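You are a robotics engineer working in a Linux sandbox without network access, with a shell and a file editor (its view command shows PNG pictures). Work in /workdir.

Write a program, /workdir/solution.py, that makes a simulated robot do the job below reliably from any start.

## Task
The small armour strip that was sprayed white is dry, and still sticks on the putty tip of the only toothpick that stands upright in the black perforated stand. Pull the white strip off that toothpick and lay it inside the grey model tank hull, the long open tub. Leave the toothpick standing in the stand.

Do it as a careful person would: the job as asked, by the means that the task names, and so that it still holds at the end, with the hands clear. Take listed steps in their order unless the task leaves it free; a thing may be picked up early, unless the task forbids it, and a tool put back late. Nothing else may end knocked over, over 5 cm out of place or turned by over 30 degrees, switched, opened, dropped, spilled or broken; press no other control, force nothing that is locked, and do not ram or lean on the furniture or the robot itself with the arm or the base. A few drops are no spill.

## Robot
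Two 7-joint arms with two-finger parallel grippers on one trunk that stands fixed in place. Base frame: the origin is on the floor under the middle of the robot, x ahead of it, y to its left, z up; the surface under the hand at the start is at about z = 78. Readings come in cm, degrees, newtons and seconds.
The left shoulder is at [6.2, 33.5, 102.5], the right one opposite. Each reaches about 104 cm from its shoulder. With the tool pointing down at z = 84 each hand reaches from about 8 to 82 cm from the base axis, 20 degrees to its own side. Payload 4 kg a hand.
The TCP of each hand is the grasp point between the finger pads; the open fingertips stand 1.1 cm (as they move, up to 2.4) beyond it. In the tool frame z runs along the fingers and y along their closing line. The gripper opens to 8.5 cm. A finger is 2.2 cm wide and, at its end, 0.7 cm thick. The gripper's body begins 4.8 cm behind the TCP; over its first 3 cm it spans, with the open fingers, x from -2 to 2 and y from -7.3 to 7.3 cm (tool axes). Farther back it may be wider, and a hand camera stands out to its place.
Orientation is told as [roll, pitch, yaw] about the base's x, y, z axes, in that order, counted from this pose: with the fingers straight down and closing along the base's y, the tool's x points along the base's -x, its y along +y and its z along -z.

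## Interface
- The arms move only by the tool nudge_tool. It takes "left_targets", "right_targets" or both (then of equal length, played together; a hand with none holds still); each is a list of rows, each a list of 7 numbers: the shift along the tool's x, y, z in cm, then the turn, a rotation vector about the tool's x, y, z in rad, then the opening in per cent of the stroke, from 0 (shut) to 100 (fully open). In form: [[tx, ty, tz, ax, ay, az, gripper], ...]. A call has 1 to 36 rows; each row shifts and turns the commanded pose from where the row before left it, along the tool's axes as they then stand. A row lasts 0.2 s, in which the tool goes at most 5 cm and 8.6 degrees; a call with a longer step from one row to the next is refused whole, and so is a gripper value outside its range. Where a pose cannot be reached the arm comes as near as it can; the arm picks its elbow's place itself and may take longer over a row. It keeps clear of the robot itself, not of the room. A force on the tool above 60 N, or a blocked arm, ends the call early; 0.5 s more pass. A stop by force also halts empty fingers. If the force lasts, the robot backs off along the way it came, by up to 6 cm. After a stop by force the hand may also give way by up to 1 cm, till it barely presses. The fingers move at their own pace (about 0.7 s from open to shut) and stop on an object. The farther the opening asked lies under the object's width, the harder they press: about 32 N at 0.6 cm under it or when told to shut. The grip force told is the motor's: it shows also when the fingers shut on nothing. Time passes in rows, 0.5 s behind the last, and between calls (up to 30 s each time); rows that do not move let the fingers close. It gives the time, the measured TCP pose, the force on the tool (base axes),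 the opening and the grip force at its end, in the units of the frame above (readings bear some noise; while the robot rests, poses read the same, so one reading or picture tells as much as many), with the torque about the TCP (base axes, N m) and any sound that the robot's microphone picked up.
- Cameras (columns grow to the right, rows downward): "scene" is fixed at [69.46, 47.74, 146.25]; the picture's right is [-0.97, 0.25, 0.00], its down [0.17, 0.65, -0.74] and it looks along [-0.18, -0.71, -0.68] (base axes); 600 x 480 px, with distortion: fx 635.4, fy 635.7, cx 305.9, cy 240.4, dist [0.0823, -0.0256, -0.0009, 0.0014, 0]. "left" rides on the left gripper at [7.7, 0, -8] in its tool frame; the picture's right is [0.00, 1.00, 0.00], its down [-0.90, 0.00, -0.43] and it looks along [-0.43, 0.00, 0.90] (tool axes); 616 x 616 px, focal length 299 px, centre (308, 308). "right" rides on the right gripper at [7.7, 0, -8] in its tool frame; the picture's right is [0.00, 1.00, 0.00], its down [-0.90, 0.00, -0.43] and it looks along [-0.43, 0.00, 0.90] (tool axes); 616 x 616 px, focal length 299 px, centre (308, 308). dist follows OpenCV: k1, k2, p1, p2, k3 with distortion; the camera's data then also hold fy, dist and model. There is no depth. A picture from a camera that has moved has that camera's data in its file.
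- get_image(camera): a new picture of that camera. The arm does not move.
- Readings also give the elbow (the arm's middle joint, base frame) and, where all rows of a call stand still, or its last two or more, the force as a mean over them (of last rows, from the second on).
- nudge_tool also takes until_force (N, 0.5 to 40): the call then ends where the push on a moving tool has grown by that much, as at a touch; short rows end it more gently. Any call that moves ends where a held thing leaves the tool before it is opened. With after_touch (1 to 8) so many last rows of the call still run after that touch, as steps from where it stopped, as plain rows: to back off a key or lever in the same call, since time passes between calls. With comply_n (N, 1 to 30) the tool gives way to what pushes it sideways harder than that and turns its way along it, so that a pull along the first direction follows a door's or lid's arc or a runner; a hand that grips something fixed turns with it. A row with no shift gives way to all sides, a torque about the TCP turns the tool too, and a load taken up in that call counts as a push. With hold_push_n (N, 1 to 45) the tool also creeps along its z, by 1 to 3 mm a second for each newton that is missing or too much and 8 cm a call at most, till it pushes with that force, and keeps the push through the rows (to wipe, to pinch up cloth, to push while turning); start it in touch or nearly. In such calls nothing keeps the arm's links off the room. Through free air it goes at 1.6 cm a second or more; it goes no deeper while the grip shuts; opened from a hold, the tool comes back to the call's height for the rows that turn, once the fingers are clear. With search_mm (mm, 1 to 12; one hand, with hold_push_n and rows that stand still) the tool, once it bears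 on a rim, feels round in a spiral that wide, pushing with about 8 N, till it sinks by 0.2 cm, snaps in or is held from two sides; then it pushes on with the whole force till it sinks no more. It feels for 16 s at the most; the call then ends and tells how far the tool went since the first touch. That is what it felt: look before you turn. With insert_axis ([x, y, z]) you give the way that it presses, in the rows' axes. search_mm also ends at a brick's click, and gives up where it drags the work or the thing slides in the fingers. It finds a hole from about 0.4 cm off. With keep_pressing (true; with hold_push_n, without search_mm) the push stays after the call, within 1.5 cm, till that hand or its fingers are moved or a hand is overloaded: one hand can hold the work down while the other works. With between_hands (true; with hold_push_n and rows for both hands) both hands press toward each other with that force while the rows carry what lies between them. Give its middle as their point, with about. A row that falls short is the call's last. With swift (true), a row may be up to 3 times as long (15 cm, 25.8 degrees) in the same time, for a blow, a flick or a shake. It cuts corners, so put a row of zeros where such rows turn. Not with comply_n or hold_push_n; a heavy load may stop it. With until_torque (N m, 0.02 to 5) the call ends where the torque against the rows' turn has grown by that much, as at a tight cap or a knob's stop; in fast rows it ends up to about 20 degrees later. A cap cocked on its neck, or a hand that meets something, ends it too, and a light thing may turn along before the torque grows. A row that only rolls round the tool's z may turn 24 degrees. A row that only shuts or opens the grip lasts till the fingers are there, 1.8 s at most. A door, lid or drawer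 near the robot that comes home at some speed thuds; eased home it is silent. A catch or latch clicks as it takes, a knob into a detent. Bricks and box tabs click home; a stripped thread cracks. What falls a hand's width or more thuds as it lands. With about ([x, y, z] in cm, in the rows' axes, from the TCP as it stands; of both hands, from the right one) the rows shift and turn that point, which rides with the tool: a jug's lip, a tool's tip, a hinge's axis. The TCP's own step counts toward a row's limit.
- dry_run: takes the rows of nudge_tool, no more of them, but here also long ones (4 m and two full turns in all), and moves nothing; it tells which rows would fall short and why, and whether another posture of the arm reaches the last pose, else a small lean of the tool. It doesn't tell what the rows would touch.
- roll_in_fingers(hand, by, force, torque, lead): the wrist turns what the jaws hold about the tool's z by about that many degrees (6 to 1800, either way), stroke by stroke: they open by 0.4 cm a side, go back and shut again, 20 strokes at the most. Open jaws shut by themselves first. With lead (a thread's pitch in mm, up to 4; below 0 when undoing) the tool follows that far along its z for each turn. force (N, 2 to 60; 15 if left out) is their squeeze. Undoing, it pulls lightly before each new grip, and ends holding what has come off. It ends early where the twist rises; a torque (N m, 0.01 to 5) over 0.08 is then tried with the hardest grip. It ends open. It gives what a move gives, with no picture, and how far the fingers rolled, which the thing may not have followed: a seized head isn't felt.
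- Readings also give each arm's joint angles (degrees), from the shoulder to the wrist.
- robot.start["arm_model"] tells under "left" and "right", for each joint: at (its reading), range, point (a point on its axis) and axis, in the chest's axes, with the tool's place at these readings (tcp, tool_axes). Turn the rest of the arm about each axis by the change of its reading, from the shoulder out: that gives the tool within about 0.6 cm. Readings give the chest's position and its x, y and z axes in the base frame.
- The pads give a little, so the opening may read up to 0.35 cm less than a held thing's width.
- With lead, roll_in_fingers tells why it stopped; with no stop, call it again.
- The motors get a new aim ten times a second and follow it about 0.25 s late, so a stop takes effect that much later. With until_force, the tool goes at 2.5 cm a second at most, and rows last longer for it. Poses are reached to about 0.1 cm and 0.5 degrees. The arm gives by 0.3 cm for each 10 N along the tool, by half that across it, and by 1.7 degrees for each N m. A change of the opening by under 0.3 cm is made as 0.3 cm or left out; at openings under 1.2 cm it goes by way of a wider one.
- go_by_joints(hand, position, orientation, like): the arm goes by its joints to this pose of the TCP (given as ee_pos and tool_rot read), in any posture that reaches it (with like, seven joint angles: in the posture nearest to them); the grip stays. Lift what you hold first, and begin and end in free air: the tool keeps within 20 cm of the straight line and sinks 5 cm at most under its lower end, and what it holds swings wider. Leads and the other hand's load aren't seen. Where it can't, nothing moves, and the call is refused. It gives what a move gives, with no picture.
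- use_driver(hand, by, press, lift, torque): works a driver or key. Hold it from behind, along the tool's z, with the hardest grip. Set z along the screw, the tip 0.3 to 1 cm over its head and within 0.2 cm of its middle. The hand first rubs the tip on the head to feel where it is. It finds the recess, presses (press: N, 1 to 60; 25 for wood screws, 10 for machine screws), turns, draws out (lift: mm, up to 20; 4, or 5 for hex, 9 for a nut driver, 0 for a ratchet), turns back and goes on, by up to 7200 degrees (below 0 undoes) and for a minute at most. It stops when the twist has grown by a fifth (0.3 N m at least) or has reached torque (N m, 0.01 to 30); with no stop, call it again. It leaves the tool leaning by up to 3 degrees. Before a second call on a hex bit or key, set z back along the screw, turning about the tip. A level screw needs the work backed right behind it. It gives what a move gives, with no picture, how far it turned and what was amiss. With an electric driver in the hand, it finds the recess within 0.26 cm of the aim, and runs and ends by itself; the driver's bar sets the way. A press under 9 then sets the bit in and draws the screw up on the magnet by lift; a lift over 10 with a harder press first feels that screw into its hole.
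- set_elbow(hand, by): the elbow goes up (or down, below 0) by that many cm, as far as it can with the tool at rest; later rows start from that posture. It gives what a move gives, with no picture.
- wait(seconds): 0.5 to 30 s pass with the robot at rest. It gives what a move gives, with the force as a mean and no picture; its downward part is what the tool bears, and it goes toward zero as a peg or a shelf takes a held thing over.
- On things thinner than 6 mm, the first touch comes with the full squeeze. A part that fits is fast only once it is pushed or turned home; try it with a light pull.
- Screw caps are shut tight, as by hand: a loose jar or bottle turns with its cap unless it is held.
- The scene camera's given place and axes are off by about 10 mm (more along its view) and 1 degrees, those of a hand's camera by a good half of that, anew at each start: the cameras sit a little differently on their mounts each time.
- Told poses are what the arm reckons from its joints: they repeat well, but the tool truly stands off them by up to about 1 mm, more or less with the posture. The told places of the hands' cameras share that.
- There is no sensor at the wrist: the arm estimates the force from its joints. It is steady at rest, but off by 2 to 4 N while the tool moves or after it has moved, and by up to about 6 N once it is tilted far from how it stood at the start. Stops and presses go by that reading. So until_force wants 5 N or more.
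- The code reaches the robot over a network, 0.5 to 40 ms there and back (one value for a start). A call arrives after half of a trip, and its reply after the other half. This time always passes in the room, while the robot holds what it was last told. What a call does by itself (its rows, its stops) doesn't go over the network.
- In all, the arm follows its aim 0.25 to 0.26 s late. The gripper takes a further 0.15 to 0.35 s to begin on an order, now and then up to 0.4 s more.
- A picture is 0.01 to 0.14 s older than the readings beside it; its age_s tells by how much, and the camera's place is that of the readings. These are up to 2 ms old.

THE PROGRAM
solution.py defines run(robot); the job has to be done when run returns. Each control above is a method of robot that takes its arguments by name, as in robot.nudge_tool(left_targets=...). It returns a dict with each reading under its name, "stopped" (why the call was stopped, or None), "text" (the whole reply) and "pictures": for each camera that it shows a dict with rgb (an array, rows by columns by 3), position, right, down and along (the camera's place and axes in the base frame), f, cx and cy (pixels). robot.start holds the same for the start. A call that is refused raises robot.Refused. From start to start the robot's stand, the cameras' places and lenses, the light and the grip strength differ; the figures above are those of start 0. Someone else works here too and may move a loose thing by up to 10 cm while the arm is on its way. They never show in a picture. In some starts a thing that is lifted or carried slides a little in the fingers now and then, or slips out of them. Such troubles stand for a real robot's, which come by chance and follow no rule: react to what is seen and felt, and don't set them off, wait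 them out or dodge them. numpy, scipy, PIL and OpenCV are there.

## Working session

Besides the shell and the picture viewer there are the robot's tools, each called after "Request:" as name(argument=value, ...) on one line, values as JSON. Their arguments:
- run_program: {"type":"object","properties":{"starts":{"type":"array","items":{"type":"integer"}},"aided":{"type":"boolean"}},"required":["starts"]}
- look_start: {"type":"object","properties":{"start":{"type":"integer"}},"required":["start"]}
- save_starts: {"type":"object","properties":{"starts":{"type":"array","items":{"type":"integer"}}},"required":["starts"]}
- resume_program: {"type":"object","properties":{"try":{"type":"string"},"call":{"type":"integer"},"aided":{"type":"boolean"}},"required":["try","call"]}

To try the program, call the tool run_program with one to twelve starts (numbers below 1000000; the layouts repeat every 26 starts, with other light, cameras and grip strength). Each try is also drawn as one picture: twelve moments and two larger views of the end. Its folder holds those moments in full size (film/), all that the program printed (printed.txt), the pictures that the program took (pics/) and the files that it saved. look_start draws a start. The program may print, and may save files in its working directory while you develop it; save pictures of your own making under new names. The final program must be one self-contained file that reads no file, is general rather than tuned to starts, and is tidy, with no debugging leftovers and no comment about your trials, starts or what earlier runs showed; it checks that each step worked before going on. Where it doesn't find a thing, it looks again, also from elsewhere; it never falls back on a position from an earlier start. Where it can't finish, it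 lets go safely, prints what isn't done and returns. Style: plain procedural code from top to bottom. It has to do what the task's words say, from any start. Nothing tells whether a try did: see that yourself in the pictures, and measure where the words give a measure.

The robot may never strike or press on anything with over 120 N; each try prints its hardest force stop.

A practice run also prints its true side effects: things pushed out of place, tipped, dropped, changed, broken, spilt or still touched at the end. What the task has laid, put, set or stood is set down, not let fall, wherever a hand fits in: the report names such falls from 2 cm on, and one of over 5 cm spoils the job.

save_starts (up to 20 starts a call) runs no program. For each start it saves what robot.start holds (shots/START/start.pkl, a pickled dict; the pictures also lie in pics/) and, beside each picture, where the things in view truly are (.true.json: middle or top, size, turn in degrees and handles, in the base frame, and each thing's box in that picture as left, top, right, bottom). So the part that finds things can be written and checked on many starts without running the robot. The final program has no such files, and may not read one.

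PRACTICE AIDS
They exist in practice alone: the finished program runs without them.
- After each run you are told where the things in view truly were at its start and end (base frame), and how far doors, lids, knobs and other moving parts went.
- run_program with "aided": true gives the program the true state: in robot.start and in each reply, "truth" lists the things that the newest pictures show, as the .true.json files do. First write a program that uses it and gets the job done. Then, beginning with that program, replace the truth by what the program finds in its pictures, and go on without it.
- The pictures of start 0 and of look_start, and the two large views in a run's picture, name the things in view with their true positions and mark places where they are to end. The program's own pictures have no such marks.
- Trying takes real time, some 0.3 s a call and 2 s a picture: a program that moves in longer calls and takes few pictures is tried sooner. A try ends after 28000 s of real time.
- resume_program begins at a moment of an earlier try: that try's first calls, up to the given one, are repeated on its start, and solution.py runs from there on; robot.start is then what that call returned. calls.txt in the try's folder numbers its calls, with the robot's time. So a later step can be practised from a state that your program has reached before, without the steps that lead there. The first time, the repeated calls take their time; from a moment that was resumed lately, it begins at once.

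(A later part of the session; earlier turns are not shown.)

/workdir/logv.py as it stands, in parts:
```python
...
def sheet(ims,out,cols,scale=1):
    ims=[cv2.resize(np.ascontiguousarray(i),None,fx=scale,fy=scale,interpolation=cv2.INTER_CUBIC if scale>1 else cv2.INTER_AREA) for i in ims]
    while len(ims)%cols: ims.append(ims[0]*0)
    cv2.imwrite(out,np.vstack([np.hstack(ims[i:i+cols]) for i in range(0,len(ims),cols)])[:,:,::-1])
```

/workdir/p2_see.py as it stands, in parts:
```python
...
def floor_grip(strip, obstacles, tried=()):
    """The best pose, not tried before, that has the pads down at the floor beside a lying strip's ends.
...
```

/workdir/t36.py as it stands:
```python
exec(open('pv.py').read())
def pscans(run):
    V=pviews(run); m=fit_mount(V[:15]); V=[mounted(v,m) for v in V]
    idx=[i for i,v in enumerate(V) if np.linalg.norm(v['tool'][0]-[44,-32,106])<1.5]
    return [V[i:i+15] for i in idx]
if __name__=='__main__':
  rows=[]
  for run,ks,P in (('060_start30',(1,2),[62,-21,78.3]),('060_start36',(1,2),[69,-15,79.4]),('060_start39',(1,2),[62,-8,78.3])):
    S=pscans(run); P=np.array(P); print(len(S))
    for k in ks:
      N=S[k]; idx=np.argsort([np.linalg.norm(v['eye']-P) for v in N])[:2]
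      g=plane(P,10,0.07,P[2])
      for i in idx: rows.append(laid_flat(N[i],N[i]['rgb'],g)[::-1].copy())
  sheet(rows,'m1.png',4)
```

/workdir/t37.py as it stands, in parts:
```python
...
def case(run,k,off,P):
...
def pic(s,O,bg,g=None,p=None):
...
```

```bash
cd /workdir && sed -n 290,530p p3_do.py; cat dev.py drop.py drop2.py; ls runs | tail -5
```

```text
        pull_off(rig, *gripped)
        rig["hull"] = search_hull(rig)
        rig["obstacles"] = map_obstacles(rig)
    return bool(gripped)


# ---------------------------------------------------------------- picking up a fallen strip

def on_tool_line(position, axes, z):
    return position + axes[:, 2] * (z - position[2]) / axes[2, 2]


def note_blocked(rig, position, axes):
    """From now on, keep farther from the obstacle next to this pose or, if none is known, from its fingertips."""
    opening = rig["opening"]["right"]
    rooms = room_left(rig["obstacles"], position, axes, opening)
    if rooms.min() < 0.6:
        rig["blocked"].append(rig["obstacles"][rooms.argmin()] + (0, 0, 0, max(rooms.min(), 0) + 0.15))
    else:
        tips = [position + axes @ (0, side * (opening / 2 + 0.35), fingertip(opening) - 0.4) for side in (-1, 1)]
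        rig["blocked"].extend(with_margin(tips, 0.1))


def feel_down(rig, position, axes):
    """Come down along the tool's z till the fingertips touch; whether they touched at the pose's height."""
    with contextlib.suppress(OutOfReach):
        entry = on_tool_line(position, axes, CROSSING_HEIGHT)
        move_leaning(rig, "right", entry, tool_axes(yaw=MIDDLE_YAW))
        move_leaning(rig, "right", entry, axes)
        way = [on_tool_line(position, axes, position[2] + height) for height in (13.0, 7.0, 3.0)]
        touched = any(move_leaning(rig, "right", place, axes, touch=2 * TOUCH) for place in way)
        touched = touched or move(rig, "right", position + 1.6 * axes[:, 2], axes, step=0.3, touch=TOUCH)
        if touched and pose(rig, "right")[0][2] < position[2] + 0.3:
            return True
    note_blocked(rig, position, axes)
    return False


def come_up(rig, height):
    """Back out along the tool's z to this height."""
    position, axes = pose(rig, "right")
    for z in (CARRY_HEIGHT, CARRY_HEIGHT + 4, CARRY_HEIGHT + 10, CROSSING_HEIGHT):
        if position[2] < z <= height:
            move_leaning(rig, "right", on_tool_line(position, axes, z), axes)


def grip_on_floor(rig, grip):
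    """Whether the lying strip was gripped."""
    rig["opening"]["right"] = grip["opening"]
    if feel_down(rig, grip["position"], grip["axes"]):
        if squeeze_strip(rig):
            come_up(rig, CARRY_HEIGHT)
            return True
        set_opening(rig, "right", grip["opening"])
        rig["tried"].append(grip["position"])
    come_up(rig, CROSSING_HEIGHT)
    return False


def push_on_floor(rig, push):
    rig["opening"]["right"] = 0.0
    if feel_down(rig, push["start"], push["axes"]):
        start, shift = pose(rig, "right")[0], push["end"] - push["start"]
        if push["start"][2] > TABLE + fingertip(0) + 0.9:  # in a tub, which would be dragged along
            start += 0.1 * UP
            move(rig, "right", start)
        if move(rig, "right", start + shift, step=0.2, touch=2 * TOUCH):
            note_blocked(rig, *pose(rig, "right"))
        move(rig, "right", pose(rig, "right")[0] - 0.4 * unit(shift) + 0.2 * UP)
    come_up(rig, CROSSING_HEIGHT)


def fetch_fallen(rig, strip):
    """Pick a fallen strip up or, failing a way to, push it to where there is one; whether it was picked up."""
    rig["last place"], rig["state"] = strip["centre"], "isn't laid in the hull"
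    rig["obstacles"] = map_obstacles(rig, strip)
    grip = floor_grip(strip, rig["obstacles"], rig["tried"])
    if grip["possible"]:
        return grip_on_floor(rig, grip)
    push = floor_push(strip, rig["obstacles"], rig["tried"])
    if not push:
        raise Unfinished(f"it fell to {np.round(strip['centre'])}, where the hand can't get at it")
    rig["tried"].append(push["spot"])
    push_on_floor(rig, push)
    return False


# ---------------------------------------------------------------- carrying and laying

def carry(rig):
    """Bring the strip to just over its place in the hull."""
    if not holds_strip(rig):
        raise Slipped("it left the fingers")
    position, axes = laying_pose(rig["hull"])
    for waypoint in carrying_route(pose(rig, "right"), (at_level(position, CARRY_HEIGHT), axes), rig["obstacles"]):
        move(rig, "right", *waypoint)


def lay_in_hull(rig):
    """Carry the strip to the hull, check the hull's place from there, set the strip down on its floor and let go."""
    for _ in range(5):
        carry(rig)
        expected = rig["hull"]["centre"]
        hull = find_tub(HULL, [look(rig, "right")], expected, 13)
        if not hull:
            rise(rig, "right", CARRY_HEIGHT + 10)
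            hull = find_tub(HULL, [look(rig, "right")], expected, 16)
        if not hull:
            raise Unfinished("the hull is no longer seen")
        rig["hull"] = hull
        if np.linalg.norm(hull["centre"] - expected) > 1.5:
            continue
        position, axes = laying_pose(hull)
        move(rig, "right", position + 3.5 * UP, axes)
        touched = move(rig, "right", position - 1.0 * UP, axes, step=0.4, touch=TOUCH)
        reached = pose(rig, "right")[0]
        if not holds_strip(rig):
            raise Slipped("it left the fingers")
        if touched and reached[2] < position[2] + 1.0:
            move(rig, "right", reached + 0.15 * UP)
            set_opening(rig, "right", STRIP_LENGTH + 1.0)
            rig["last place"], rig["set down"] = reached, True
            rig["state"] = "was let go in the hull, but isn't seen there"
            return
    raise Unfinished("the strip couldn't be lowered to the hull's floor")


def lies_in_hull(rig):
    """Back the opened hand out, looking for the strip on the hull's floor: in the hand's shade, then from higher.

    Where glare turns the whole floor white, it has to do that the hull is seen around the place of letting go.
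    """
    hull = rig["hull"]
    position, axes = pose(rig, "right")
    spot = position + GRIP_DEPTH * axes[:, 2]
    seen = glare = False
    for distance in (2.5, 3.0, 3.0):
        back_out(rig, "right", distance)
        view = look(rig, "right")
        blob = blob_near(view, spot, 2.5)
        if blob:
            spot, seen = at_height(view, blob["middle"], TABLE + 0.7), True
        floor = project(view, spot + np.outer([-3.0, -2.5, 2.5, 3.0], hull["axis"]))
        glare = glare or sample(view["rgb"].min(2).astype(np.float32), floor).max() > 225
        hull_now = find_tub(HULL, [view], hull["centre"], 13) if distance > 2.5 else None
        if seen and hull_now:
            break
    return (seen or glare) and is_inside(hull_now or hull, spot)


def fell_into_hull(rig):
    """Look into the hull from ever nearer, till two pictures agree that the strip lies there; whether they did."""
    position, axes = laying_pose(rig["hull"])
    move_leaning(rig, "right", at_level(position, CROSSING_HEIGHT), axes)
    earlier = []
    for height in CARRY_HEIGHT + np.array([12.0, 9.0, 6.0, 3.0]):
        if move_leaning(rig, "right", at_level(position, height), axes, touch=2 * TOUCH):
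            break
        spots = spots_in_hull(look(rig, "right"), rig["hull"])
        if any(np.linalg.norm(spot - other) < 0.4 for spot, other in itertools.product(spots, earlier)):
            return True
        earlier += spots
    return False


def clear_right_hand(rig):
    """Take the empty right hand up from wherever it is, and open it."""
    set_opening(rig, "right", max(rig["opening"]["right"], STRIP_LENGTH + 1.0))
    if pose(rig, "right")[0][2] < TABLE + 8:
        back_out(rig, "right", 4.0)
    rise(rig, "right", CROSSING_HEIGHT)
    rig["opening"]["right"] = STROKE
    move_leaning(rig, "right", pose(rig, "right")[0], tool_axes(yaw=MIDDLE_YAW))


def let_go(rig):
    """Free both hands; a strip that is being carried is first set down."""
    failures = (Unfinished, rig["robot"].Refused)
    with contextlib.suppress(*failures):
        if pose(rig, "left")[0][2] < TABLE + 12:
            set_opening(rig, "left", PINCH_OPEN)
            back_out(rig, "left", 6.0)
    for shift in ((0.0, 4.0, 0.0), (TABLE + 1 - pose(rig, "right")[0][2]) * UP):
        with contextlib.suppress(*failures):
            if rig["toothpick"] and holds_strip(rig):
                position, axes = pose(rig, "right")
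                move_leaning(rig, "right", position + shift, axes, step=0.5, touch=TOUCH)
    with contextlib.suppress(*failures):
        clear_right_hand(rig)


# ---------------------------------------------------------------- the job

def move_strip_to_hull(rig):
    """Do the job, fetching the strip again whenever it slips, till it is seen in the hull."""
    for hand in ("left", "right"):
        take_posture(rig, hand)
    rig["hull"] = search_hull(rig, calibrate(rig, "left", scan(rig, "left")))
    views = calibrate(rig, "right", scan(rig, "right"))
    for _ in range(ATTEMPTS):
        raised, fallen = search_strip(rig, views)
        if fallen and is_inside(rig["hull"], fallen["centre"]):
            return
        try:
            held = take_off_toothpick(rig, raised) if raised else fetch_fallen(rig, fallen)
            if held:
                lay_in_hull(rig)
                if lies_in_hull(rig):
                    return
        except Slipped:
            rig["last place"], rig["set down"] = pose(rig, "right")[0], False
            rig["state"] = "slipped and isn't seen in the hull"
            clear_right_hand(rig)
            if fell_into_hull(rig):
                return
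        clear_right_hand(rig)
        views = scan(rig, "right")
    raise Unfinished(f"{ATTEMPTS} attempts weren't enough")


def run(robot):
    rig = {"robot": robot, "now": robot.start, "opening": {"left": STROKE, "right": STROKE}, "mount": {},
           "blocked": [], "tried": [], "toothpick": None, "toothpick stands": True,
           "state": "is still on its toothpick", "set down": False}
    try:
        move_strip_to_hull(rig)
        rig["state"] = "lies in the hull, but the hand isn't clear of it"
        rise(rig, "right", CARRY_HEIGHT + 8)
        print("The strip lies in the hull." if rig["set down"] else "The strip slipped and fell into the hull.")
    except (Unfinished, robot.Refused) as reason:
        let_go(rig)
        print(f"Not done: the strip {rig['state']}; {reason}.")
    if not rig["toothpick stands"]:
        print("Not done: the toothpick wasn't seen standing after the pull.")


import pickle, sys
np.set_printoptions(precision=2,suppress=True,linewidth=200)
_log=[]; _look=look; _run=run; _R={}
def _P(*a): print(*a,end='; ')
def look(rig,hand):
    v=_look(rig,hand); f=sys._getframe(1)
    while f.f_code.co_name in('look_from','<listcomp>'): f=f.f_back
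    _log.append(dict(v,hand=hand,t=rig['now']['t'],by=f.f_code.co_name,mount=rig['mount'].get(hand))); _R['rig']=rig; return v
_set=set_opening
def set_opening(rig,hand,w):
    _set(rig,hand,w)
    if w<2.7 and w!=PINCH_OPEN: _P(hand[0],gap(rig,hand),rig['now'][hand+'_grasp_force'])
def run(robot):
    try: _run(robot)
    finally:
        if _R['rig'].get('dev_lost') or 'lies in the hull' not in _R['rig']['state']: pickle.dump(_log,open('log.pkl','wb'))
_rf=lying_strip
def lying_strip(*a):
    b=_rf(*a); rig=_R['rig']; rig['dev_lost']=1; print('\nt',round(rig['now']['t']),end=' ')
    _P(*((b['centre'].round(1),round(np.degrees(np.arctan2(b['axis'][1],b['axis'][0]))%180),round(float(b['length']),1)) if b else ('none',)))
    if 'truth' in rig['robot'].start:
        _P('true',[(t['centre'],t['yaw']%180) for t in rig['robot'].get_image(camera='scene')['truth'] if 'strip' in t['name']])
    return b
_fd=feel_down
def feel_down(rig,p,a):
    r=_fd(rig,p,a); _P('grip' if rig['opening']['right'] else 'push','lean',np.degrees(np.arcsin(a[2,:2])).round(),'dz',round(pose(rig,'right')[0][2]-p[2],2),r); return r
_sl=push_on_floor
def push_on_floor(rig,push):
    _P('by',(push['end']-push['start'])[:2].round(1)); _sl(rig,push)
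_mv=move
def move(rig,hand,*a,**k):
    try: return _mv(rig,hand,*a,**k)
    except Slipped: _P('SLIP',pose(rig,'right')[0].round()); raise
_bn=blob_near
def blob_near(view,p,tol):
    b=_bn(view,p,tol)
    if sys._getframe(1).f_code.co_name=='lies_in_hull': print('Y' if b else 'n',end='')
    return b

_cr=carrying_route
def carrying_route(s,g,o):
    r=_cr(s,g,o)
    if len(r)>2: _R['rig']['dev_lost']=1; pickle.dump((s,g,o),open('route.pkl','wb'))
    _P('route',*[p.round().astype(int) for p,a in r]); return r
_ft=find_tub
def find_tub(tub,views,around,radius):
    r=_ft(tub,views,around,radius)
    if not r and len(views)<9: _P('NOTUB',sys._getframe(1).f_code.co_name)
    return r

_sp=spots_in_hull
def spots_in_hull(v,h):
    r=_sp(v,h); _R['rig']['dev_lost']=1; r and _P("H",*[s[:2].round(1) for s in r]); return r

def _pads(rig,hand):
    p,a=pose(rig,hand); g=gap(rig,hand); tip=fingertip(g)
    G=np.array(list(itertools.product(np.linspace(-1.1,1.1,23),[s*(g/2+y) for s in(-1,1) for y in np.linspace(0,.7,8)],np.linspace(tip-3.75,tip,38))))
    return p+G@a.T
_set2=set_opening
def set_opening(rig,hand,w):
    if hand=='left' and w==0:
        L,R=_pads(rig,'left'),_pads(rig,'right'); _P('low',L[:,2].min().round(2),'gap',cKDTree(R).query(L)[0].min().round(2),'F',np.round(rig['now']['left_contact_force'],1))
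    _set2(rig,hand,w)

_carry=carry
def carry(rig):
    if not DROPS or not holds_strip(rig): return _carry(rig)
    x,y,z,th=DROPS.pop(0)
    off=np.round((rig['toothpick']['foot'][:2]-[74.7,-22])/5)*5
    p=np.array([x+off[0],y+off[1],z]); a=frame(-UP,turn(UP,th)[:,0])
    rise(rig,'right',102)
    move_leaning(rig,'right',np.append(p[:2],102),a); move_leaning(rig,'right',p,a)
    set_opening(rig,'right',4.0); raise Slipped()

_carry=carry; _N=[NDROPS]
def carry(rig):
    if not _N[0] or not holds_strip(rig): return _carry(rig)
    _N[0]-=1
    r=np.random.default_rng(int(rig['robot'].start['pictures']['scene']['rgb'].sum())+_N[0]+SEED)
    position, axes = laying_pose(rig["hull"])
    R=[pose(rig,'right')]+_cr(pose(rig, "right"), (at_level(position, CARRY_HEIGHT), axes), rig["obstacles"])
    Ls=np.array([np.linalg.norm(a[0]-b[0]) for a,b in zip(R,R[1:])]); u=r.uniform(0,max(Ls.sum()-6,1))
    for (a,A),(b,B),l in zip(R,R[1:],Ls):
        s=min(u/l,1); move(rig,'right',a+s*(b-a),A@Rotation.from_rotvec(s*Rotation.from_matrix(A.T@B).as_rotvec()).as_matrix()); u-=l
        if u<=0: break
    _P('DROP',pose(rig,'right')[0].round()); set_opening(rig,'right',4.0); raise Slipped('hook')
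065_start47
065_start48
065_start49
065_start50
065_start51
```

```bash
cd /workdir && mkdir -p v7 && cp p1_geo.py p2_see.py p3_do.py v7/ && bash mk.sh && wc -l solution.py
```

```text
1375 solution.py
```

Request:
run_program(starts=[50])

```text
start 50: the program ran to its end; ended at 176 s after 121 calls; force stops 0; side effects: none; picture: runs/066_start50/film.png
truly, at the start (base frame, cm): toothpick with putty middle [74.5, -16.9, 81.3], turned -10.0 degrees; braided air hose middle [57.3, -28.0, 79.9]; airbrush needle stop middle [54.5, -5.5, 93.9], turned to 0.0 degrees (shut 0.0, open 270.0); airbrush trigger middle [60.5, 0.3, 92.0], turned to -0.0 degrees (shut 0.0, open 22.0); airbrush middle [59.1, -0.5, 90.8], turned -134.0 degrees; airbrush cup lid middle [63.0, -17.5, 78.5], turned -90.0 degrees; spray-out pot middle [73.0, -28.0, 82.3], turned -90.0 degrees; painted armour strip middle [73.4, -16.6, 84.3], turned -10.0 degrees; airbrush holder middle [57.7, -3.6, 85.2], turned -90.0 degrees; model stowage box middle [56.0, 25.0, 79.0], turned -80.0 degrees; plastic test spoon middle [73.3, -39.9, 78.4], turned 2.0 degrees; perforated parts stand middle [72.0, -14.4, 79.2], turned -90.0 degrees; long side armour plate middle [55.3, 31.9, 78.2], turned -84.0 degrees; plastic test spoon middle [73.3, -44.9, 78.4], turned -2.0 degrees; mixing cup middle [64.0, 28.5, 80.0], turned -90.0 degrees; toothpick with putty middle [64.9, 6.1, 78.3], turned 59.0 degrees
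truly, at the end (base frame, cm): toothpick with putty middle [74.4, -16.8, 81.3], turned -11.0 degrees; airbrush trigger middle [60.5, 0.3, 92.0], turned to -0.0 degrees (shut 0.0, open 22.0); airbrush middle [59.1, -0.5, 90.8], turned -134.0 degrees; airbrush needle stop middle [54.5, -5.5, 93.9], turned to 0.0 degrees (shut 0.0, open 270.0); model tank hull middle [68.0, 17.4, 79.6], turned -90.0 degrees; paint jar cap middle [72.0, 29.5, 82.6], turned -98.0 degrees; toothpick with putty middle [64.9, 6.1, 78.3], turned 59.0 degrees; small bent armour plate middle [67.4, 4.1, 78.5], turned 59.0 degrees; mixing cup middle [64.0, 28.5, 80.0], turned -90.0 degrees; paint jar middle [72.0, 29.5, 80.5], turned -98.0 degrees; model stowage box middle [56.0, 25.0, 79.0], turned -80.0 degrees; paint jar cap middle [73.2, 35.3, 82.6], turned -86.0 degrees; painted armour strip middle [62.6, -3.7, 78.2], turned 31.0 degrees; mixing cup middle [63.0, 34.5, 80.0], turned -90.0 degrees; paint jar middle [73.2, 35.3, 80.5], turned -86.0 degrees; toothpick middle [88.7, 17.6, 78.6], turned -4.0 degrees
truly, parts that move: airbrush needle stop turns from 0 (shut) to 270 (open) degrees: 0 at the start, 0 to 0 on the way, 0 at the end; airbrush trigger turns from 0 (shut) to 22 (open) degrees: -0 at the start, -0 to -0 on the way, -0 at the end; pressure knob turns from 0 (shut) to 300 (open) degrees: 150 at the start, 150 to 150 on the way, 150 at the end; shaker cup slides from 0 (shut) to 4 (open) mm: -0 at the start, -0 to -0 on the way, -0 at the end; turntable platter turns from 0 (shut) to 360 (open) degrees: 0 at the start, 0 to 0 on the way, 0 at the end; extractor switch turns from -12 (shut) to 12 (open) degrees: -12 at the start, -12 to -12 on the way, -12 at the end
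r 2.77 18.1; low 79.56 gap 0.45 F [ 0.5 -1.6  0.2]; l 0.19 26.9; route [76  5 85] [67 16 85]; SLIP [76.  5. 85.]; 
t 161 [62.5 -3.5 78.2] 30 2.9; Not done: the strip isn't laid in the hull; it fell to [62. -4. 78.], where the hand can't get at it.
```

View /workdir/runs/066_start50/film.png

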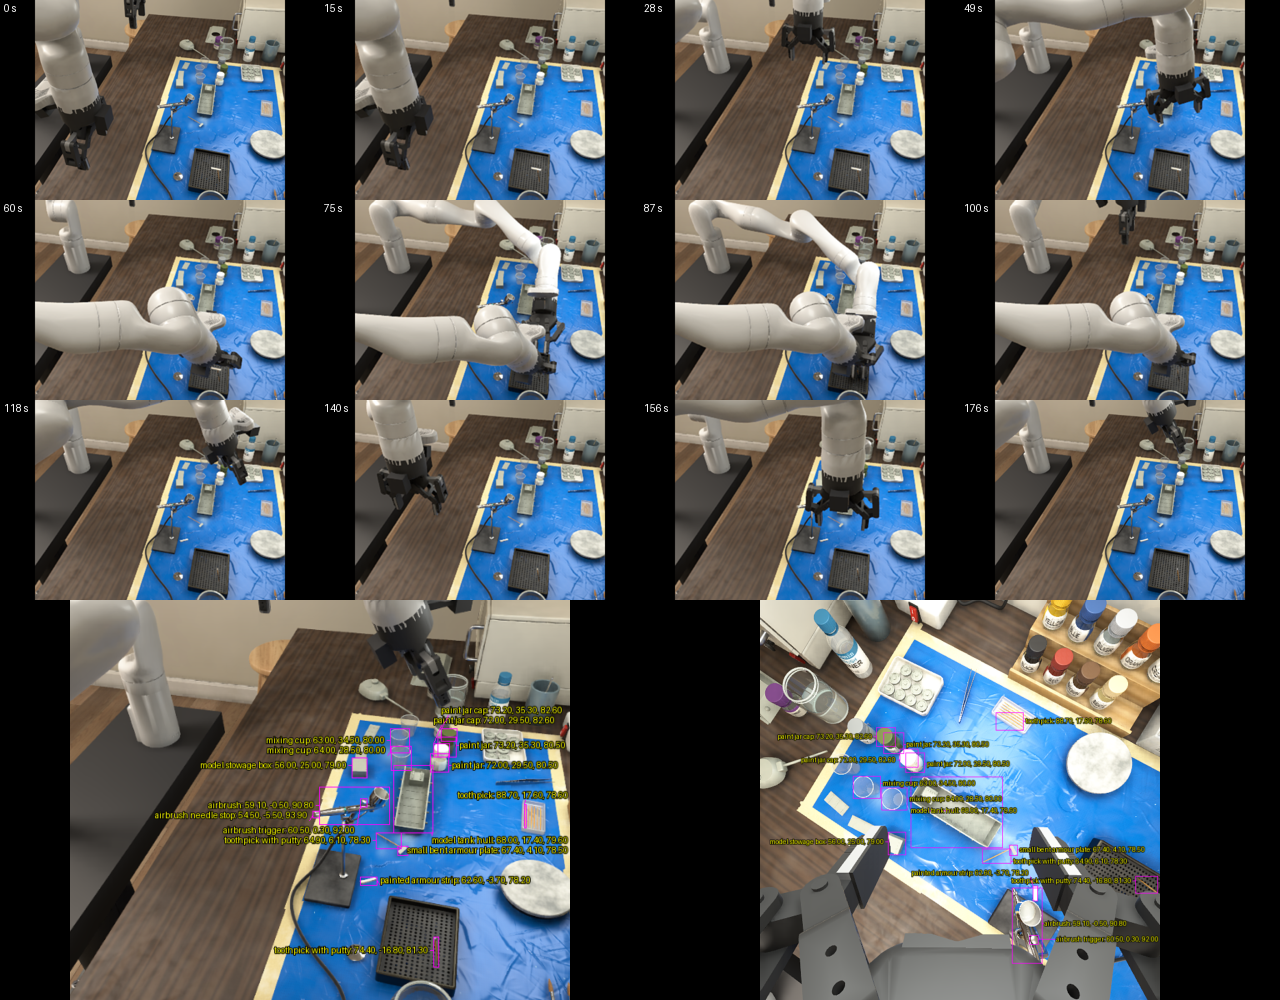

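```bash
cd /workdir && ls runs/066_start50 runs/066_start50/film; sed -n 66,84p runs/066_start50/calls.txt | cut -c1-260; cat t37.py
```

```text
runs/066_start50:
calls.txt
film
film.png
log.pkl
pics
printed.txt
solution.py

runs/066_start50/film:
00_0s.png
01_15s.png
02_28s.png
03_49s.png
04_60s.png
05_75s.png
06_87s.png
07_100s.png
08_118s.png
09_140s.png
10_156s.png
11_176s.png
66 89.8 s nudge_tool
67 91.5 s nudge_tool
68 93.6 s nudge_tool
69 96.4 s nudge_tool
70 99.5 s nudge_tool
71 99.5 s get_image
72 103.7 s nudge_tool
73 111.7 s nudge_tool
74 113.2 s nudge_tool
75 114.8 s nudge_tool
76 116.5 s nudge_tool
77 118.2 s nudge_tool
78 120.1 s nudge_tool
79 122.9 s nudge_tool
80 123.0 s get_image
81 125.0 s nudge_tool
82 125.0 s get_image
83 127.2 s nudge_tool
84 127.2 s get_image
exec(open('t36.py').read().split("if __name__")[0])
exec(open('p3_do.py').read())
def case(run,k,off,P):
    fn=f'/tmp/c_{run}_{k}.pkl'
    if os.path.exists(fn): return pickle.load(open(fn,'rb'))
    S=pscans(run); o=np.array([*off,0.])
    hull=dict(HULL,centre=np.array([68,12.4,78])+o,axis=np.array([0,1.,0]))
    s=lying_strip(S[k],S[0],np.array(P),hull)
    rig={'hull':hull,'blocked':[],'toothpick':dict(top=np.array([74.2,-21.8,84.2])+o,foot=np.array([74.8,-22,79.6])+o),'views':S[k],'bare views':S[0]}
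    O=map_obstacles(rig,s); O=O[np.linalg.norm(O[:,:2]-s['centre'][:2],axis=1)<25]
    v=nearest(S[k],s['centre']+[0,-3,0],1)[0]; bg=laid_flat(v,v['rgb'],plane(s['centre'],12,0.04,s['centre'][2]))
    pickle.dump((s,O,bg),open(fn,'wb')); return s,O,bg
CASES=[('065_start50',1,(0,5),[72,-6,78.3]),('065_start50',2,(0,5),[72,-6,78.3]),('060_start30',1,(0,5),[62,-21,78.3]),('060_start30',2,(0,5),[62,-21,78.3]),('060_start36',1,(0,5),[69,-15,79.4]),('060_start39',1,(0,5),[62,-8,78.3])]
def pic(s,O,bg,g=None,p=None):
    im=bg.copy(); q=lambda x:tuple(((x[:2]-s['centre'][:2]+12)/0.04).astype(int).tolist())
    for o in O[np.argsort(O[:,2])]:
        h=o[2]-78; cv2.circle(im,q(o),1 if h<4 else 2,(255,255,0) if h<1.5 else (255,120,0) if h<4 else (255,0,0) if h<9 else (255,0,255),-1)
    cv2.line(im,q(s['centre']-1.4*s['axis']),q(s['centre']+1.4*s['axis']),(0,0,0),1)
    if p: cv2.arrowedLine(im,q(p['spot']),q(p['spot']+p['end']-p['start']),(0,255,0),2)
    if g:
        for sg in(-1,1):
            c=g['position']+g['axes']@np.array([[x,sg*(g['opening']/2+y),fingertip(g['opening'])] for x,y in((-1.1,0),(1.1,0),(1.1,.7),(-1.1,.7))]).T.T.T if 0 else None
            c=np.array([g['position']+g['axes']@[x,sg*(g['opening']/2+y),fingertip(g['opening'])] for x,y in((-1.1,0),(1.1,0),(1.1,.7),(-1.1,.7))])
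            cv2.polylines(im,[np.array([q(x) for x in c])],True,(0,255,0),2)
    return im[::-1]
if __name__=='__main__':
    ims=[]
    for c in CASES:
        s,O,bg=case(*c); t=time.time(); g=floor_grip(s,O,[]); sc=g["score"]; g=g if g["possible"] else None; p=None if g else floor_push(s,O,[])
        print(c[0],s["centre"],round(sc,2),g and g["axes"][2],p and (p["axes"][2],p["room"]),round(time.time()-t)); ims.append(pic(s,O,bg,g,p))
    sheet([i[100:500,100:500] for i in ims],"m1.png",3,1)
```

```bash
cd /workdir && cat t36.py | head -40; cat t41.py; python3 - <<'E'
exec(open('t37.py').read().split("if __name__")[0])
s,O,bg=case('066_start50',1,(0,5),[76,5,85])
t=time.time(); g=floor_grip(s,O,[]); print(s,g, time.time()-t)
sheet([pic(s,O,bg)],"m1.png",1,1.3)
E
```

```text
exec(open('pv.py').read())
def pscans(run):
    V=pviews(run); m=fit_mount(V[:15]); V=[mounted(v,m) for v in V]
    idx=[i for i,v in enumerate(V) if np.linalg.norm(v['tool'][0]-[44,-32,106])<1.5]
    return [V[i:i+15] for i in idx]
if __name__=='__main__':
  rows=[]
  for run,ks,P in (('060_start30',(1,2),[62,-21,78.3]),('060_start36',(1,2),[69,-15,79.4]),('060_start39',(1,2),[62,-8,78.3])):
    S=pscans(run); P=np.array(P); print(len(S))
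    for k in ks:
      N=S[k]; idx=np.argsort([np.linalg.norm(v['eye']-P) for v in N])[:2]
      g=plane(P,10,0.07,P[2])
      for i in idx: rows.append(laid_flat(N[i],N[i]['rgb'],g)[::-1].copy())
  sheet(rows,'m1.png',4)
import os; os.environ['OMP_NUM_THREADS']='1'; os.environ['OPENBLAS_NUM_THREADS']='1'
exec(open('t12.py').read().split("if __name__=='__main__':\n  ims")[0])
cv2.setNumThreads(0)
from multiprocessing import Pool
def plan_fetch(s,ob,tried):
    g=floor_grip(s,ob,tried)
    return (g,None) if g['possible'] else (None,floor_push(s,ob,tried))
if len(sys.argv)>3: exec(open(sys.argv[3]).read())
def mkworld(i):
    fn=f'/tmp/w{i}.pkl'
    if os.path.exists(fn): return pickle.load(open(fn,'rb'))
    run,off=WORLDS[i]; O0,rig,bg,o=world(run,off); S=scans(run)[0]
    stand=find_tub(STAND,nearest(S,rig['toothpick']['foot'],9),rig['toothpick']['foot'],9); hull=rig['hull']
    LOW=np.vstack([low_things(S,np.array([x,y,78.])+o) for x,y in((62,-28),(63.5,-8),(76,-8),(76,12),(61,10),(80,-24))]); LOW=LOW[np.unique(np.round(LOW/0.2),axis=0,return_index=True)[1]]
    for tub in(stand,hull): LOW=LOW[~is_inside(tub,LOW,-1.0)]
    W=np.vstack([O0,with_margin(LOW,0.15)]),stand,hull,o; pickle.dump(W,open(fn,'wb')); return W
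W=[mkworld(i) for i in range(3)]
def pen(s,P):
    l=(P[:,:2]-s['centre'][:2])@np.array([s['axis'][:2],[-s['axis'][1],s['axis'][0]]]).T
    d=np.minimum(1.5-abs(l[:,0]),0.62-abs(l[:,1])); return d.max(),P[d.argmax(),:3]
def start(k):
    r=np.random.default_rng(k); O,stand,hull,o=W[int(sys.argv[1]) if sys.argv[1]!='a' else k%3]
    R=np.array([[73.4,-21.6,0],[76,2,0],[68,11,0]])+o; P=O[O[:,2]<80.4]
    while True:
        u=r.uniform(0,36); c=R[0]+(R[1]-R[0])*u/24 if u<24 else R[1]+(R[2]-R[1])*(u-24)/12
        s=dict(centre=c+[r.normal(-1,3),r.normal(0,3),78.2],axis=turn(UP,r.uniform(0,180))[:,0],length=2.8)
        for _ in range(40):
            d,p=pen(s,P)
            if d<0: break
            s['centre']=s['centre']+0.1*unit(at_level(s['centre']-p,0))
        if d<0 and not is_inside(hull,s['centre']): break
    if is_inside(stand,s['centre']): s['centre'][2]=79.45
    return r,O,P,s,o
def job(k):
    r,O,P,s,o=start(k); way=[s]; tried=[]; t=time.time(); blocked=[]; err=np.r_[r.normal(0,0.17,2),0,0]; log=''
    TO=O[O[:,2]<81.2]+err; TO[:,3]=0.08
    for n in range(int(os.environ.get("N",10))):
        ob=np.vstack([O,with_margin(np.reshape(blocked,(-1,3)),0.1) if BLOCK else np.reshape(blocked,(-1,4))]); ob=ob[np.linalg.norm(ob[:,:2]-s['centre'][:2],axis=1)<25]
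        g,p=plan_fetch(s,ob,tried)
        if not g and not p: break
        pos,ax,op=(g['position'],g['axes'],g['opening']) if g else (p['start'],p['axes'],0.)
        if p: tried.append(p['spot'])
        if room_left(TO,pos,ax,op).min()<0:
            log+='b'
            if BLOCK: blocked+=[pos+ax@(0,sd*(op/2+0.35),fingertip(op)-0.4) for sd in(-1,1)]
            else:
                rm=room_left(ob,pos,ax,op); blocked.append(ob[rm.argmin()]+[0,0,0,rm.min()+0.15])
            continue
        if g: return way,round(np.degrees(np.arccos(min(-ax[2,2],1)))),time.time()-t,log+'G',o
        log+='p'; d=complex(*(p['end']-p['start'])[:2]); f=d/abs(d)
        Pl,H=simulate_pushes(s,complex(*p['spot'][:2])+f*np.arange(0,abs(d),0.05)[:,None]+0.15*r.normal()*1j*f,np.array([f]),*p.get('pad',()))
        nz=0.15*r.normal(); s0=s
        for i in range(len(Pl)):
            h=H[i,0]*np.exp(1j*nz*min(abs(Pl[i,0]-Pl[0,0]),1)); s2=dict(s,centre=np.array([Pl[i,0].real,Pl[i,0].imag,s['centre'][2]]),axis=np.array([h.real,h.imag,0]))
            for _ in range(6):
                dd,pp=pen(s2,P)
                if dd<0.05: break
                s2['centre']=s2['centre']+0.08*unit(at_level(s2['centre']-pp,0))
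            if dd>0.05: break
            s=s2
        way.append(s)
    return way,None,time.time()-t,log,o
BLOCK=False
if __name__=='__main__':
  ks=eval(sys.argv[2]); ks=range(ks) if isinstance(ks,int) else ks
  with Pool(2) as PP: R=PP.map(job,ks,1)
  from collections import Counter
  print(Counter(r[3] for r in R if r[1] is not None).most_common()); print('stuck',[(k,r[3]) for k,r in zip(ks,R) if r[1] is None],sum(r[1] is None for r in R),'t',np.percentile([r[2] for r in R],[50,90,100]))
  around=np.array([70,-4.]); im=np.full((1000,1000,3),60,np.uint8)
  im=draw(im,W[0][0][:,:3],around,27,0.054)[::-1].copy(); q=lambda p:tuple(((p[:2]-around+27)/0.054).astype(int).tolist())
  for k,(w,l,t,log,o) in zip(ks,R):
    s=w[0]; cv2.line(im,q(s['centre']-o-s['axis']*1.2),q(s['centre']-o+s['axis']*1.2),(255,0,255) if l is None else (80,160,255) if len(w)>1 else (0,255,0) if l<11 else (0,130,0),3)
    for a,b in zip(w,w[1:]): cv2.line(im,q(a['centre']-o),q(b['centre']-o),(200,200,200),1)
  im=im[::-1].copy()
  for k,(w,l,t,log,o) in zip(ks,R):
    if l is None: x,y=q(w[0]['centre']-o); cv2.putText(im,str(k),(x+5,1000-y),0,0.45,(255,255,255))
  sheet([im[80:960,250:800]],'m1.png',1,1)Traceback (most recent call last):
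  File "<stdin>", line 1, in <module>
  File "<string>", line 1
    exec(open('t36.py').read().split("
                                     ^
SyntaxError: unterminated string literal (detected at line 1)
```

View /workdir/m1.png

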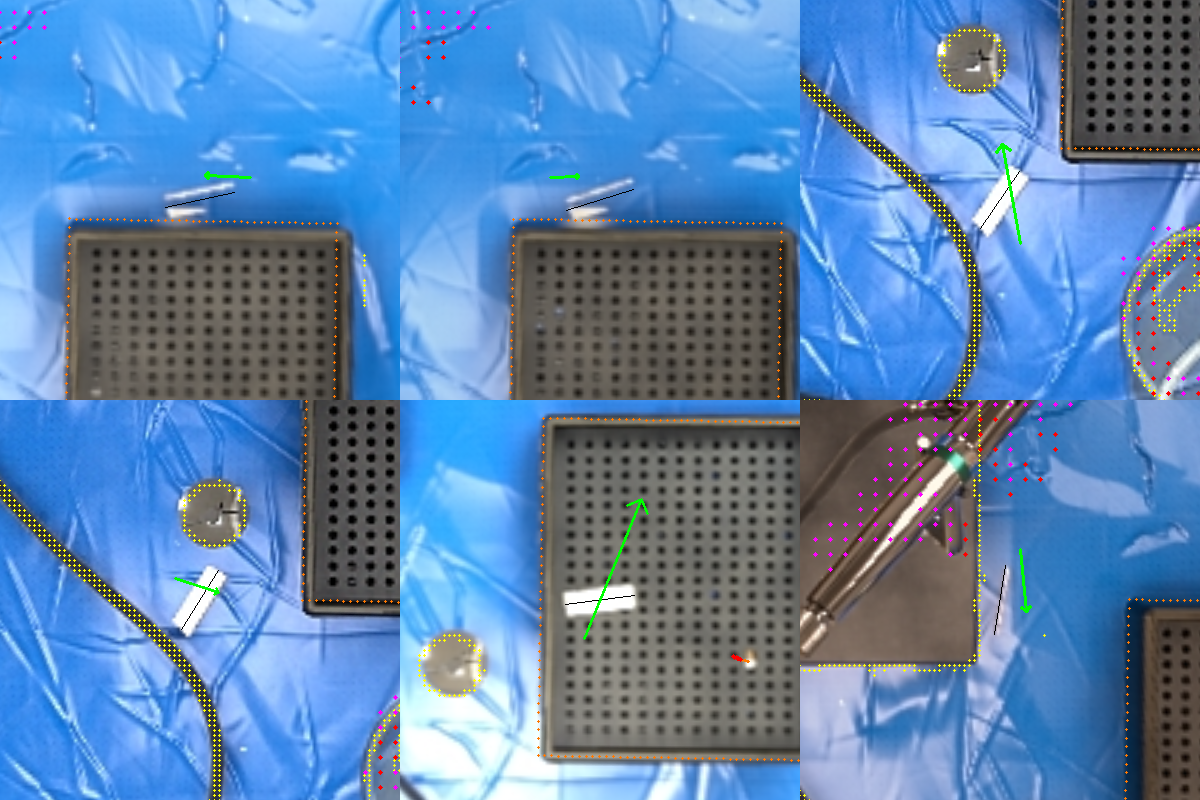

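```bash
cd /workdir && python3 - <<'E'
src=open('t37.py').read()
open('t43.py','w').write(src[:src.rindex("if __name__")])
E
python3 - <<'E'
exec(open('/workdir/t43.py').read())
s,O,bg=case('066_start50',1,(0,5),[76,5,85])
t=time.time(); g=floor_grip(s,O,[]); print(s,g, time.time()-t)
T=O[(O[:,2]>81)&(np.linalg.norm(O[:,:2]-s['centre'][:2],axis=1)<12)]
for z in np.arange(82,100,2):
    q=T[(T[:,2]>=z)&(T[:,2]<z+2)]
    if len(q): print(z,len(q),q[:,:2].min(0),q[:,:2].max(0), np.linalg.norm(q[:,:2]-s['centre'][:2],axis=1).min())
sheet([pic(s,O,bg)],"m1.png",1,1.3)
E
```

```text
{'centre': array([62.59, -3.49, 78.2 ]), 'axis': array([0.87, 0.49, 0.  ]), 'length': np.float32(2.898808)} {'position': array([62.71, -3.71, 80.48]), 'axes': array([[ 0.46, -0.87, -0.17],
       [-0.82, -0.49,  0.3 ],
       [-0.34,  0.  , -0.94]]), 'opening': 3.9, 'score': np.float64(-4.304944315316471), 'possible': np.False_} 0.06864523887634277
82 2 [60.8 -1.4] [61.4 -1.4] 2.4097451524615177
84 18 [58.4 -4.4] [63.8  0.4] 2.1756339145822876
86 108 [57.8 -4.4] [65.6  3.4] 2.757672585804573
88 150 [57.8 -4.4] [65.6  4. ] 2.8217856188336907
90 178 [56.  -4.4] [65.  4.] 3.5065177800949665
92 166 [54.2 -6.2] [64.4  4. ] 3.7500814377527574
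94 12 [54.8 -5.6] [63.2  4. ] 5.816796597880694
```

View /workdir/m1.png

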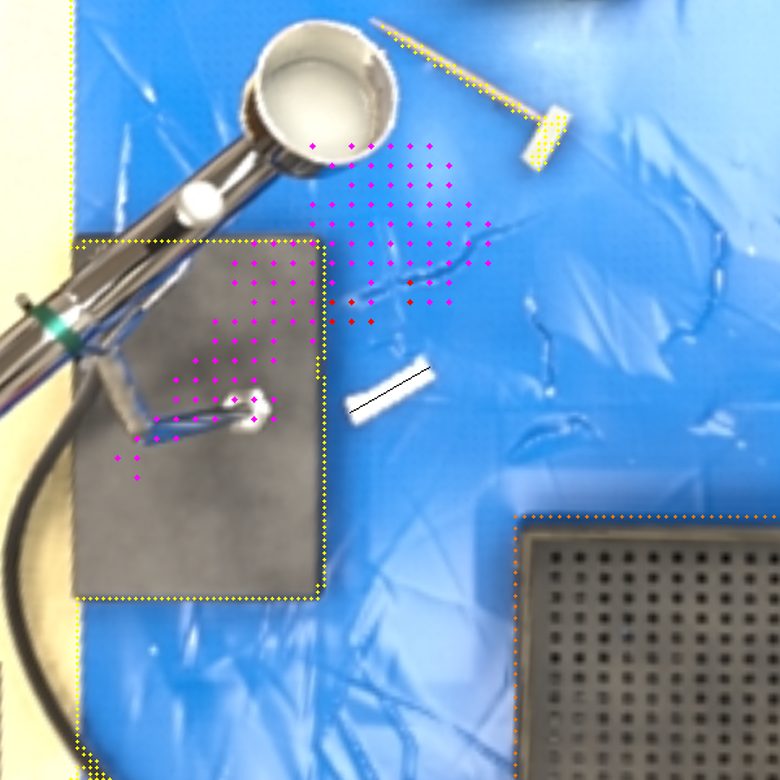

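```bash
cd /workdir && for d in runs/*; do if [ -f $d/printed.txt ] && grep -q SLIP $d/printed.txt && ! grep -q "^DROPS=\|^NDROPS=" $d/solution.py; then echo -n "$(basename $d) D$(grep -o '^GRIP_DEPTH = [-0-9.]*' $d/solution.py | cut -c14-) "; python3 - "$d/printed.txt" <<'E'
import sys,re
t=open(sys.argv[1]).read().replace('\n',' ')
out=[]
for m in re.finditer(r'SLIP \[([^\]]*)\](.*?)(?=SLIP|$)',t):
    f=re.search(r't \d+ \[([^\]]*)\] (\d+)',m.group(2))
    out.append(' '.join(m.group(1).split())+' -> '+((' '.join(f.group(1).split())+' h'+f.group(2)) if f else 'hull' if 'fell into' in m.group(2) else '?'))
print(' | '.join(out), '::', 'FAIL' if 'Not done' in t else 'ok')
E
fi; done
```

```text
036_start2 D 70. -0. 86. -> 60.1 -12.5 78.2 h24 :: ok
036_start9 D 75. -6. 86. -> 64.4 -11. 78.2 h0 | 76. -6. 85. -> 75.1 -8.9 78.2 h31 | 71. -8. 85. -> ? :: FAIL
042_start6 D 78. -5. 87. -> 76.3 -8.2 78.3 h91 | 75. -8. 85. -> 77.6 -8.4 78.4 h124 | 69. 10. 85. -> 73.7 8.2 78.5 h54 | 68. 11. 85. -> 66.7 9. 78.7 h79 :: FAIL
042_start9 D 68. 10. 83. -> 58.1 -60.9 78.2 h52 :: FAIL
045_start25 D 71. 4. 85. -> 56.7 -2.7 78.2 h77 :: FAIL
045_start29 D 68. 10. 81. -> ? :: ok
055_start0 D  :: FAIL
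062_start32 D 75. -8. 86. -> 70.6 -17.8 79.4 h115 :: ok
065_start43 D1.2 63. 15. 81. -> hull :: ok
065_start50 D1.2 75. -2. 86. -> 71.7 -6.5 78.2 h12 :: FAIL
066_start50 D1.2 76. 5. 85. -> 62.5 -3.5 78.2 h30 :: FAIL
```

```bash
cd /workdir && for d in runs/06[0-4]*; do echo "$(basename $d): $(cat $d/printed.txt | tr '\n' ' ' | cut -c1-170)"; done; grep -l "SLIP\|slipped" runs/*/printed.txt | wc -l;  python3 - <<'E'
import re,glob
for d in ['065_start50','066_start50','065_start43']:
    print(d, open(f'/workdir/runs/{d}/printed.txt').read()[:900]); print(open(f'/workdir/runs/{d}/calls.txt').read().split('\n')[52:80])
E
```

```text
060_start30: Not done: the strip isn't laid in the hull; it fell to [ 62. -21.  78.], where the hand can't get at it. 
060_start31: The strip lies in the hull. 
060_start32: Not done: the strip is still on its toothpick; the right hand can't reach [ 44. -32. 106.]. 
060_start33: The strip lies in the hull. 
060_start34: The strip lies in the hull. 
060_start35: Not done: the strip is still on its toothpick; the right camera doesn't show its finger pads clearly. 
060_start36: Not done: the strip isn't laid in the hull; it fell to [ 69. -15.  79.], where the hand can't get at it. 
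060_start37: The strip lies in the hull. 
060_start38: The strip lies in the hull. 
060_start39: Not done: the strip isn't laid in the hull; it fell to [62. -8. 78.], where the hand can't get at it. 
062_start32: r 2.77 16.7; l 0.22 38.0; route [76  0 85] [68 11 85]; SLIP [75. -8. 86.];  t 171 [ 70.6 -17.8  79.4] 115 3.0; grip lean [0. 0.] dz 0.08 True; r 2.74 16.8; route [75  2 8
062_start35: r 2.75 17.2; l 0.2 20.9; route [76  0 85] [68 11 85]; YYThe strip lies in the hull. 
063_start25: grip [-0.1  0.1  0.9] 18; pre [-0.1  0.1  1. ] 18; post [0.2 0.1 1. ] 18; lay [0.1 0.1 1. ] 18; The strip lies in the hull. 
063_start30: grip [-0.1 -0.   1.1] 18; pre [-0.1  0.   1.1] 18; post [0.  0.  1.3] 18; lay [-0.1  0.   1.2] 17; The strip lies in the hull. 
063_start32: grip [-0.  -0.   1.2] 18; pre [-0.1  0.   1.2] 17; post [-0.1 -0.   1.1] 17; lay [-0.1 -0.1  1.1] 17; The strip lies in the hull. 
063_start36: grip [-0.  0.  1.] 18; pre [-0.  -0.1  1.1] 16; post [-0.  0.  1.] 17; lay [ 0. -0.  1.] 17; The strip lies in the hull. 
063_start39: grip [-0.2 -0.1  1.2] 20; pre [-0.2 -0.1  1.2] 20; post [-0.3  0.1  1.3] 20; lay [-0.2  0.   1.3] 20; The strip lies in the hull. 
063_start9: grip [-0.  -0.   1.1] 18; pre [ 0.  -0.   1.2] 19; post [0.1 0.  1.1] 19; lay [0.  0.  1.1] 18; The strip lies in the hull. 
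064_start11: r 2.76 17.7; low 79.69 gap 0.47 F [ 0.5 -1.8  0.2]; l 0.2 32.4; route [71  5 85] [63 16 85]; YYThe strip lies in the hull. 
064_start17: r 2.75 16.9; low 79.81 gap 0.37 F [0.5 1.8 1.6]; l 0.2 24.1; route [71  6 85] [63 16 85]; YYThe strip lies in the hull. 
064_start2: r 2.76 17.2; low 79.82 gap 0.4 F [-1.7 -2.9  1.5]; l 0.21 24.7; route [71  5 85] [63 16 85]; YYThe strip lies in the hull. 
064_start29: r 2.76 18.0; low 79.75 gap 0.36 F [-1.1 -0.6 -0.9]; l 0.2 25.9; route [76  4 85] [68 11 85]; YYThe strip lies in the hull. 
064_start37: r 2.76 17.0; low 79.81 gap 0.28 F [-0.9 -1.6 -1.1]; l 0.21 23.7; route [71  5 85] [63 16 85]; YYThe strip lies in the hull. 
064_start6: r 2.76 19.2; low 79.78 gap 0.34 F [-3.4  0.6  1.1]; l 0.2 18.8; route [76  1 85] [68 11 85]; YYThe strip lies in the hull. 
28
065_start50 r 2.77 18.6; low 79.59 gap 0.46 F [ 2.3 -2.   3.1]; l 0.19 27.4; route [76  5 85] [67 16 85]; SLIP [75. -2. 86.]; 
t 162 [71.7 -6.5 78.2] 12 2.7; by [-2.5  0.1]; push lean [ 4. 10.] dz -0.09 True; 
t 231 [69.9 -6.6 78.2] 18 2.7; Not done: the strip isn't laid in the hull; it fell to [70. -7. 78.], where the hand can't get at it.

['53 72.6 s nudge_tool', '54 75.3 s nudge_tool', '55 77.1 s nudge_tool', '56 78.4 s nudge_tool', '57 78.4 s get_image', '58 79.6 s nudge_tool', '59 82.3 s nudge_tool', '60 84.1 s nudge_tool', '61 85.8 s nudge_tool', '62 87.2 s nudge_tool', '63 88.9 s nudge_tool', '64 90.8 s nudge_tool', '65 90.9 s get_image', '66 91.9 s nudge_tool', '67 93.6 s nudge_tool', '68 95.5 s nudge_tool', '69 98.3 s nudge_tool', '70 101.4 s nudge_tool', '71 101.5 s get_image', '72 105.5 s nudge_tool', '73 111.7 s nudge_tool', '74 113.2 s nudge_tool', '75 115.0 s nudge_tool', '76 116.7 s nudge_tool', '77 118.4 s nudge_tool', '78 120.5 s nudge_tool', '79 123.3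 s nudge_tool', '80 123.3 s get_image']
066_start50 r 2.77 18.1; low 79.56 gap 0.45 F [ 0.5 -1.6  0.2]; l 0.19 26.9; route [76  5 85] [67 16 85]; SLIP [76.  5. 85.]; 
t 161 [62.5 -3.5 78.2] 30 2.9; Not done: the strip isn't laid in the hull; it fell to [62. -4. 78.], where the hand can't get at it.

['53 71.3 s nudge_tool', '54 73.2 s nudge_tool', '55 75.0 s nudge_tool', '56 76.5 s nudge_tool', '57 76.5 s get_image', '58 77.5 s nudge_tool', '59 79.7 s nudge_tool', '60 81.5 s nudge_tool', '61 83.2 s nudge_tool', '62 85.0 s nudge_tool', '63 86.8 s nudge_tool', '64 88.7 s nudge_tool', '65 88.8 s get_image', '66 89.8 s nudge_tool', '67 91.5 s nudge_tool', '68 93.6 s nudge_tool', '69 96.4 s nudge_tool', '70 99.5 s nudge_tool', '71 99.5 s get_image', '72 103.7 s nudge_tool', '73 111.7 s nudge_tool', '74 113.2 s nudge_tool', '75 114.8 s nudge_tool', '76 116.5 s nudge_tool', '77 118.2 s nudge_tool', '78 120.1 s nudge_tool', '79 122.9 s nudge_tool', '80 123.0 s get_image']
065_start43 r 2.76 18.8; low 79.78 gap 0.36 F [ 1.5 -1.6  3.7]; l 0.19 18.7; route [71  5 85] [63 16 85]; SLIP [63. 15. 81.]; H [63.1 15.8]; H [63.1 15.9]; The strip slipped and fell into the hull.

['53 83.2 s nudge_tool', '54 86.7 s nudge_tool', '55 89.5 s nudge_tool', '56 91.4 s nudge_tool', '57 93.1 s nudge_tool', '58 94.4 s nudge_tool', '59 94.5 s get_image', '60 95.6 s nudge_tool', '61 97.7 s nudge_tool', '62 99.7 s nudge_tool', '63 101.4 s nudge_tool', '64 102.8 s nudge_tool', '65 104.5 s nudge_tool', '66 106.2 s nudge_tool', '67 106.2 s get_image', '68 107.2 s nudge_tool', '69 109.0 s nudge_tool', '70 110.9 s nudge_tool', '71 113.6 s nudge_tool', '72 116.8 s nudge_tool', '73 116.8 s get_image', '74 120.7 s nudge_tool', '75 130.4 s nudge_tool', '76 132.1 s nudge_tool', '77 132.1 s get_image', '78 133.4 s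 nudge_tool', '79 135.5 s nudge_tool', '80 137.0 s nudge_tool']
```

```bash
cd /workdir && cat p1_geo.py p2_see.py p3_do.py > solution.py && python3 lint.py solution.py; awk 'length>120' solution.py | wc -l; cat summ2.py | head -30
```

```text
unused ['run']
0
import json,glob,pickle,os,numpy as np
from scipy.spatial.transform import Rotation as Rot
np.set_printoptions(precision=2,suppress=True,linewidth=200)
R0=np.diag([-1.,1,-1])
names={}
for s in sorted(int(x) for x in os.listdir('shots')):
    st=pickle.load(open(f'shots/{s}/start.pkl','rb'))
    o=[]
    for h in ('left','right'):
        R=Rot.from_euler('xyz',st[h+'_tool_rot'],degrees=True).as_matrix()@R0
        c=st['pictures'][h]
        o.append(f"{R.T@(np.array(c['position'])-st[h+'_ee_pos'])} {R.T@np.array(c['along'])} {c['f']} {c['rgb'].shape} {c.get('dist')}")
    c=st['pictures']['scene']
    if s<27: print(s,*o,np.array(c['position']),c['f'])
    if s%26==0 or s in (3,6,9,12,15,29,32,35,38):
      for f in glob.glob(f'shots/{s}/pics/*.true.json'):
        for t in json.load(open(f))['things']:
            names[t['name']+str(t.get('centre'))]=t
for k,t in names.items(): print(k,t.get('size'),t.get('foot_top_z'))
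print({k:(v if k!='rgb' else v.dtype) for k,v in st['pictures']['left'].items()})
```

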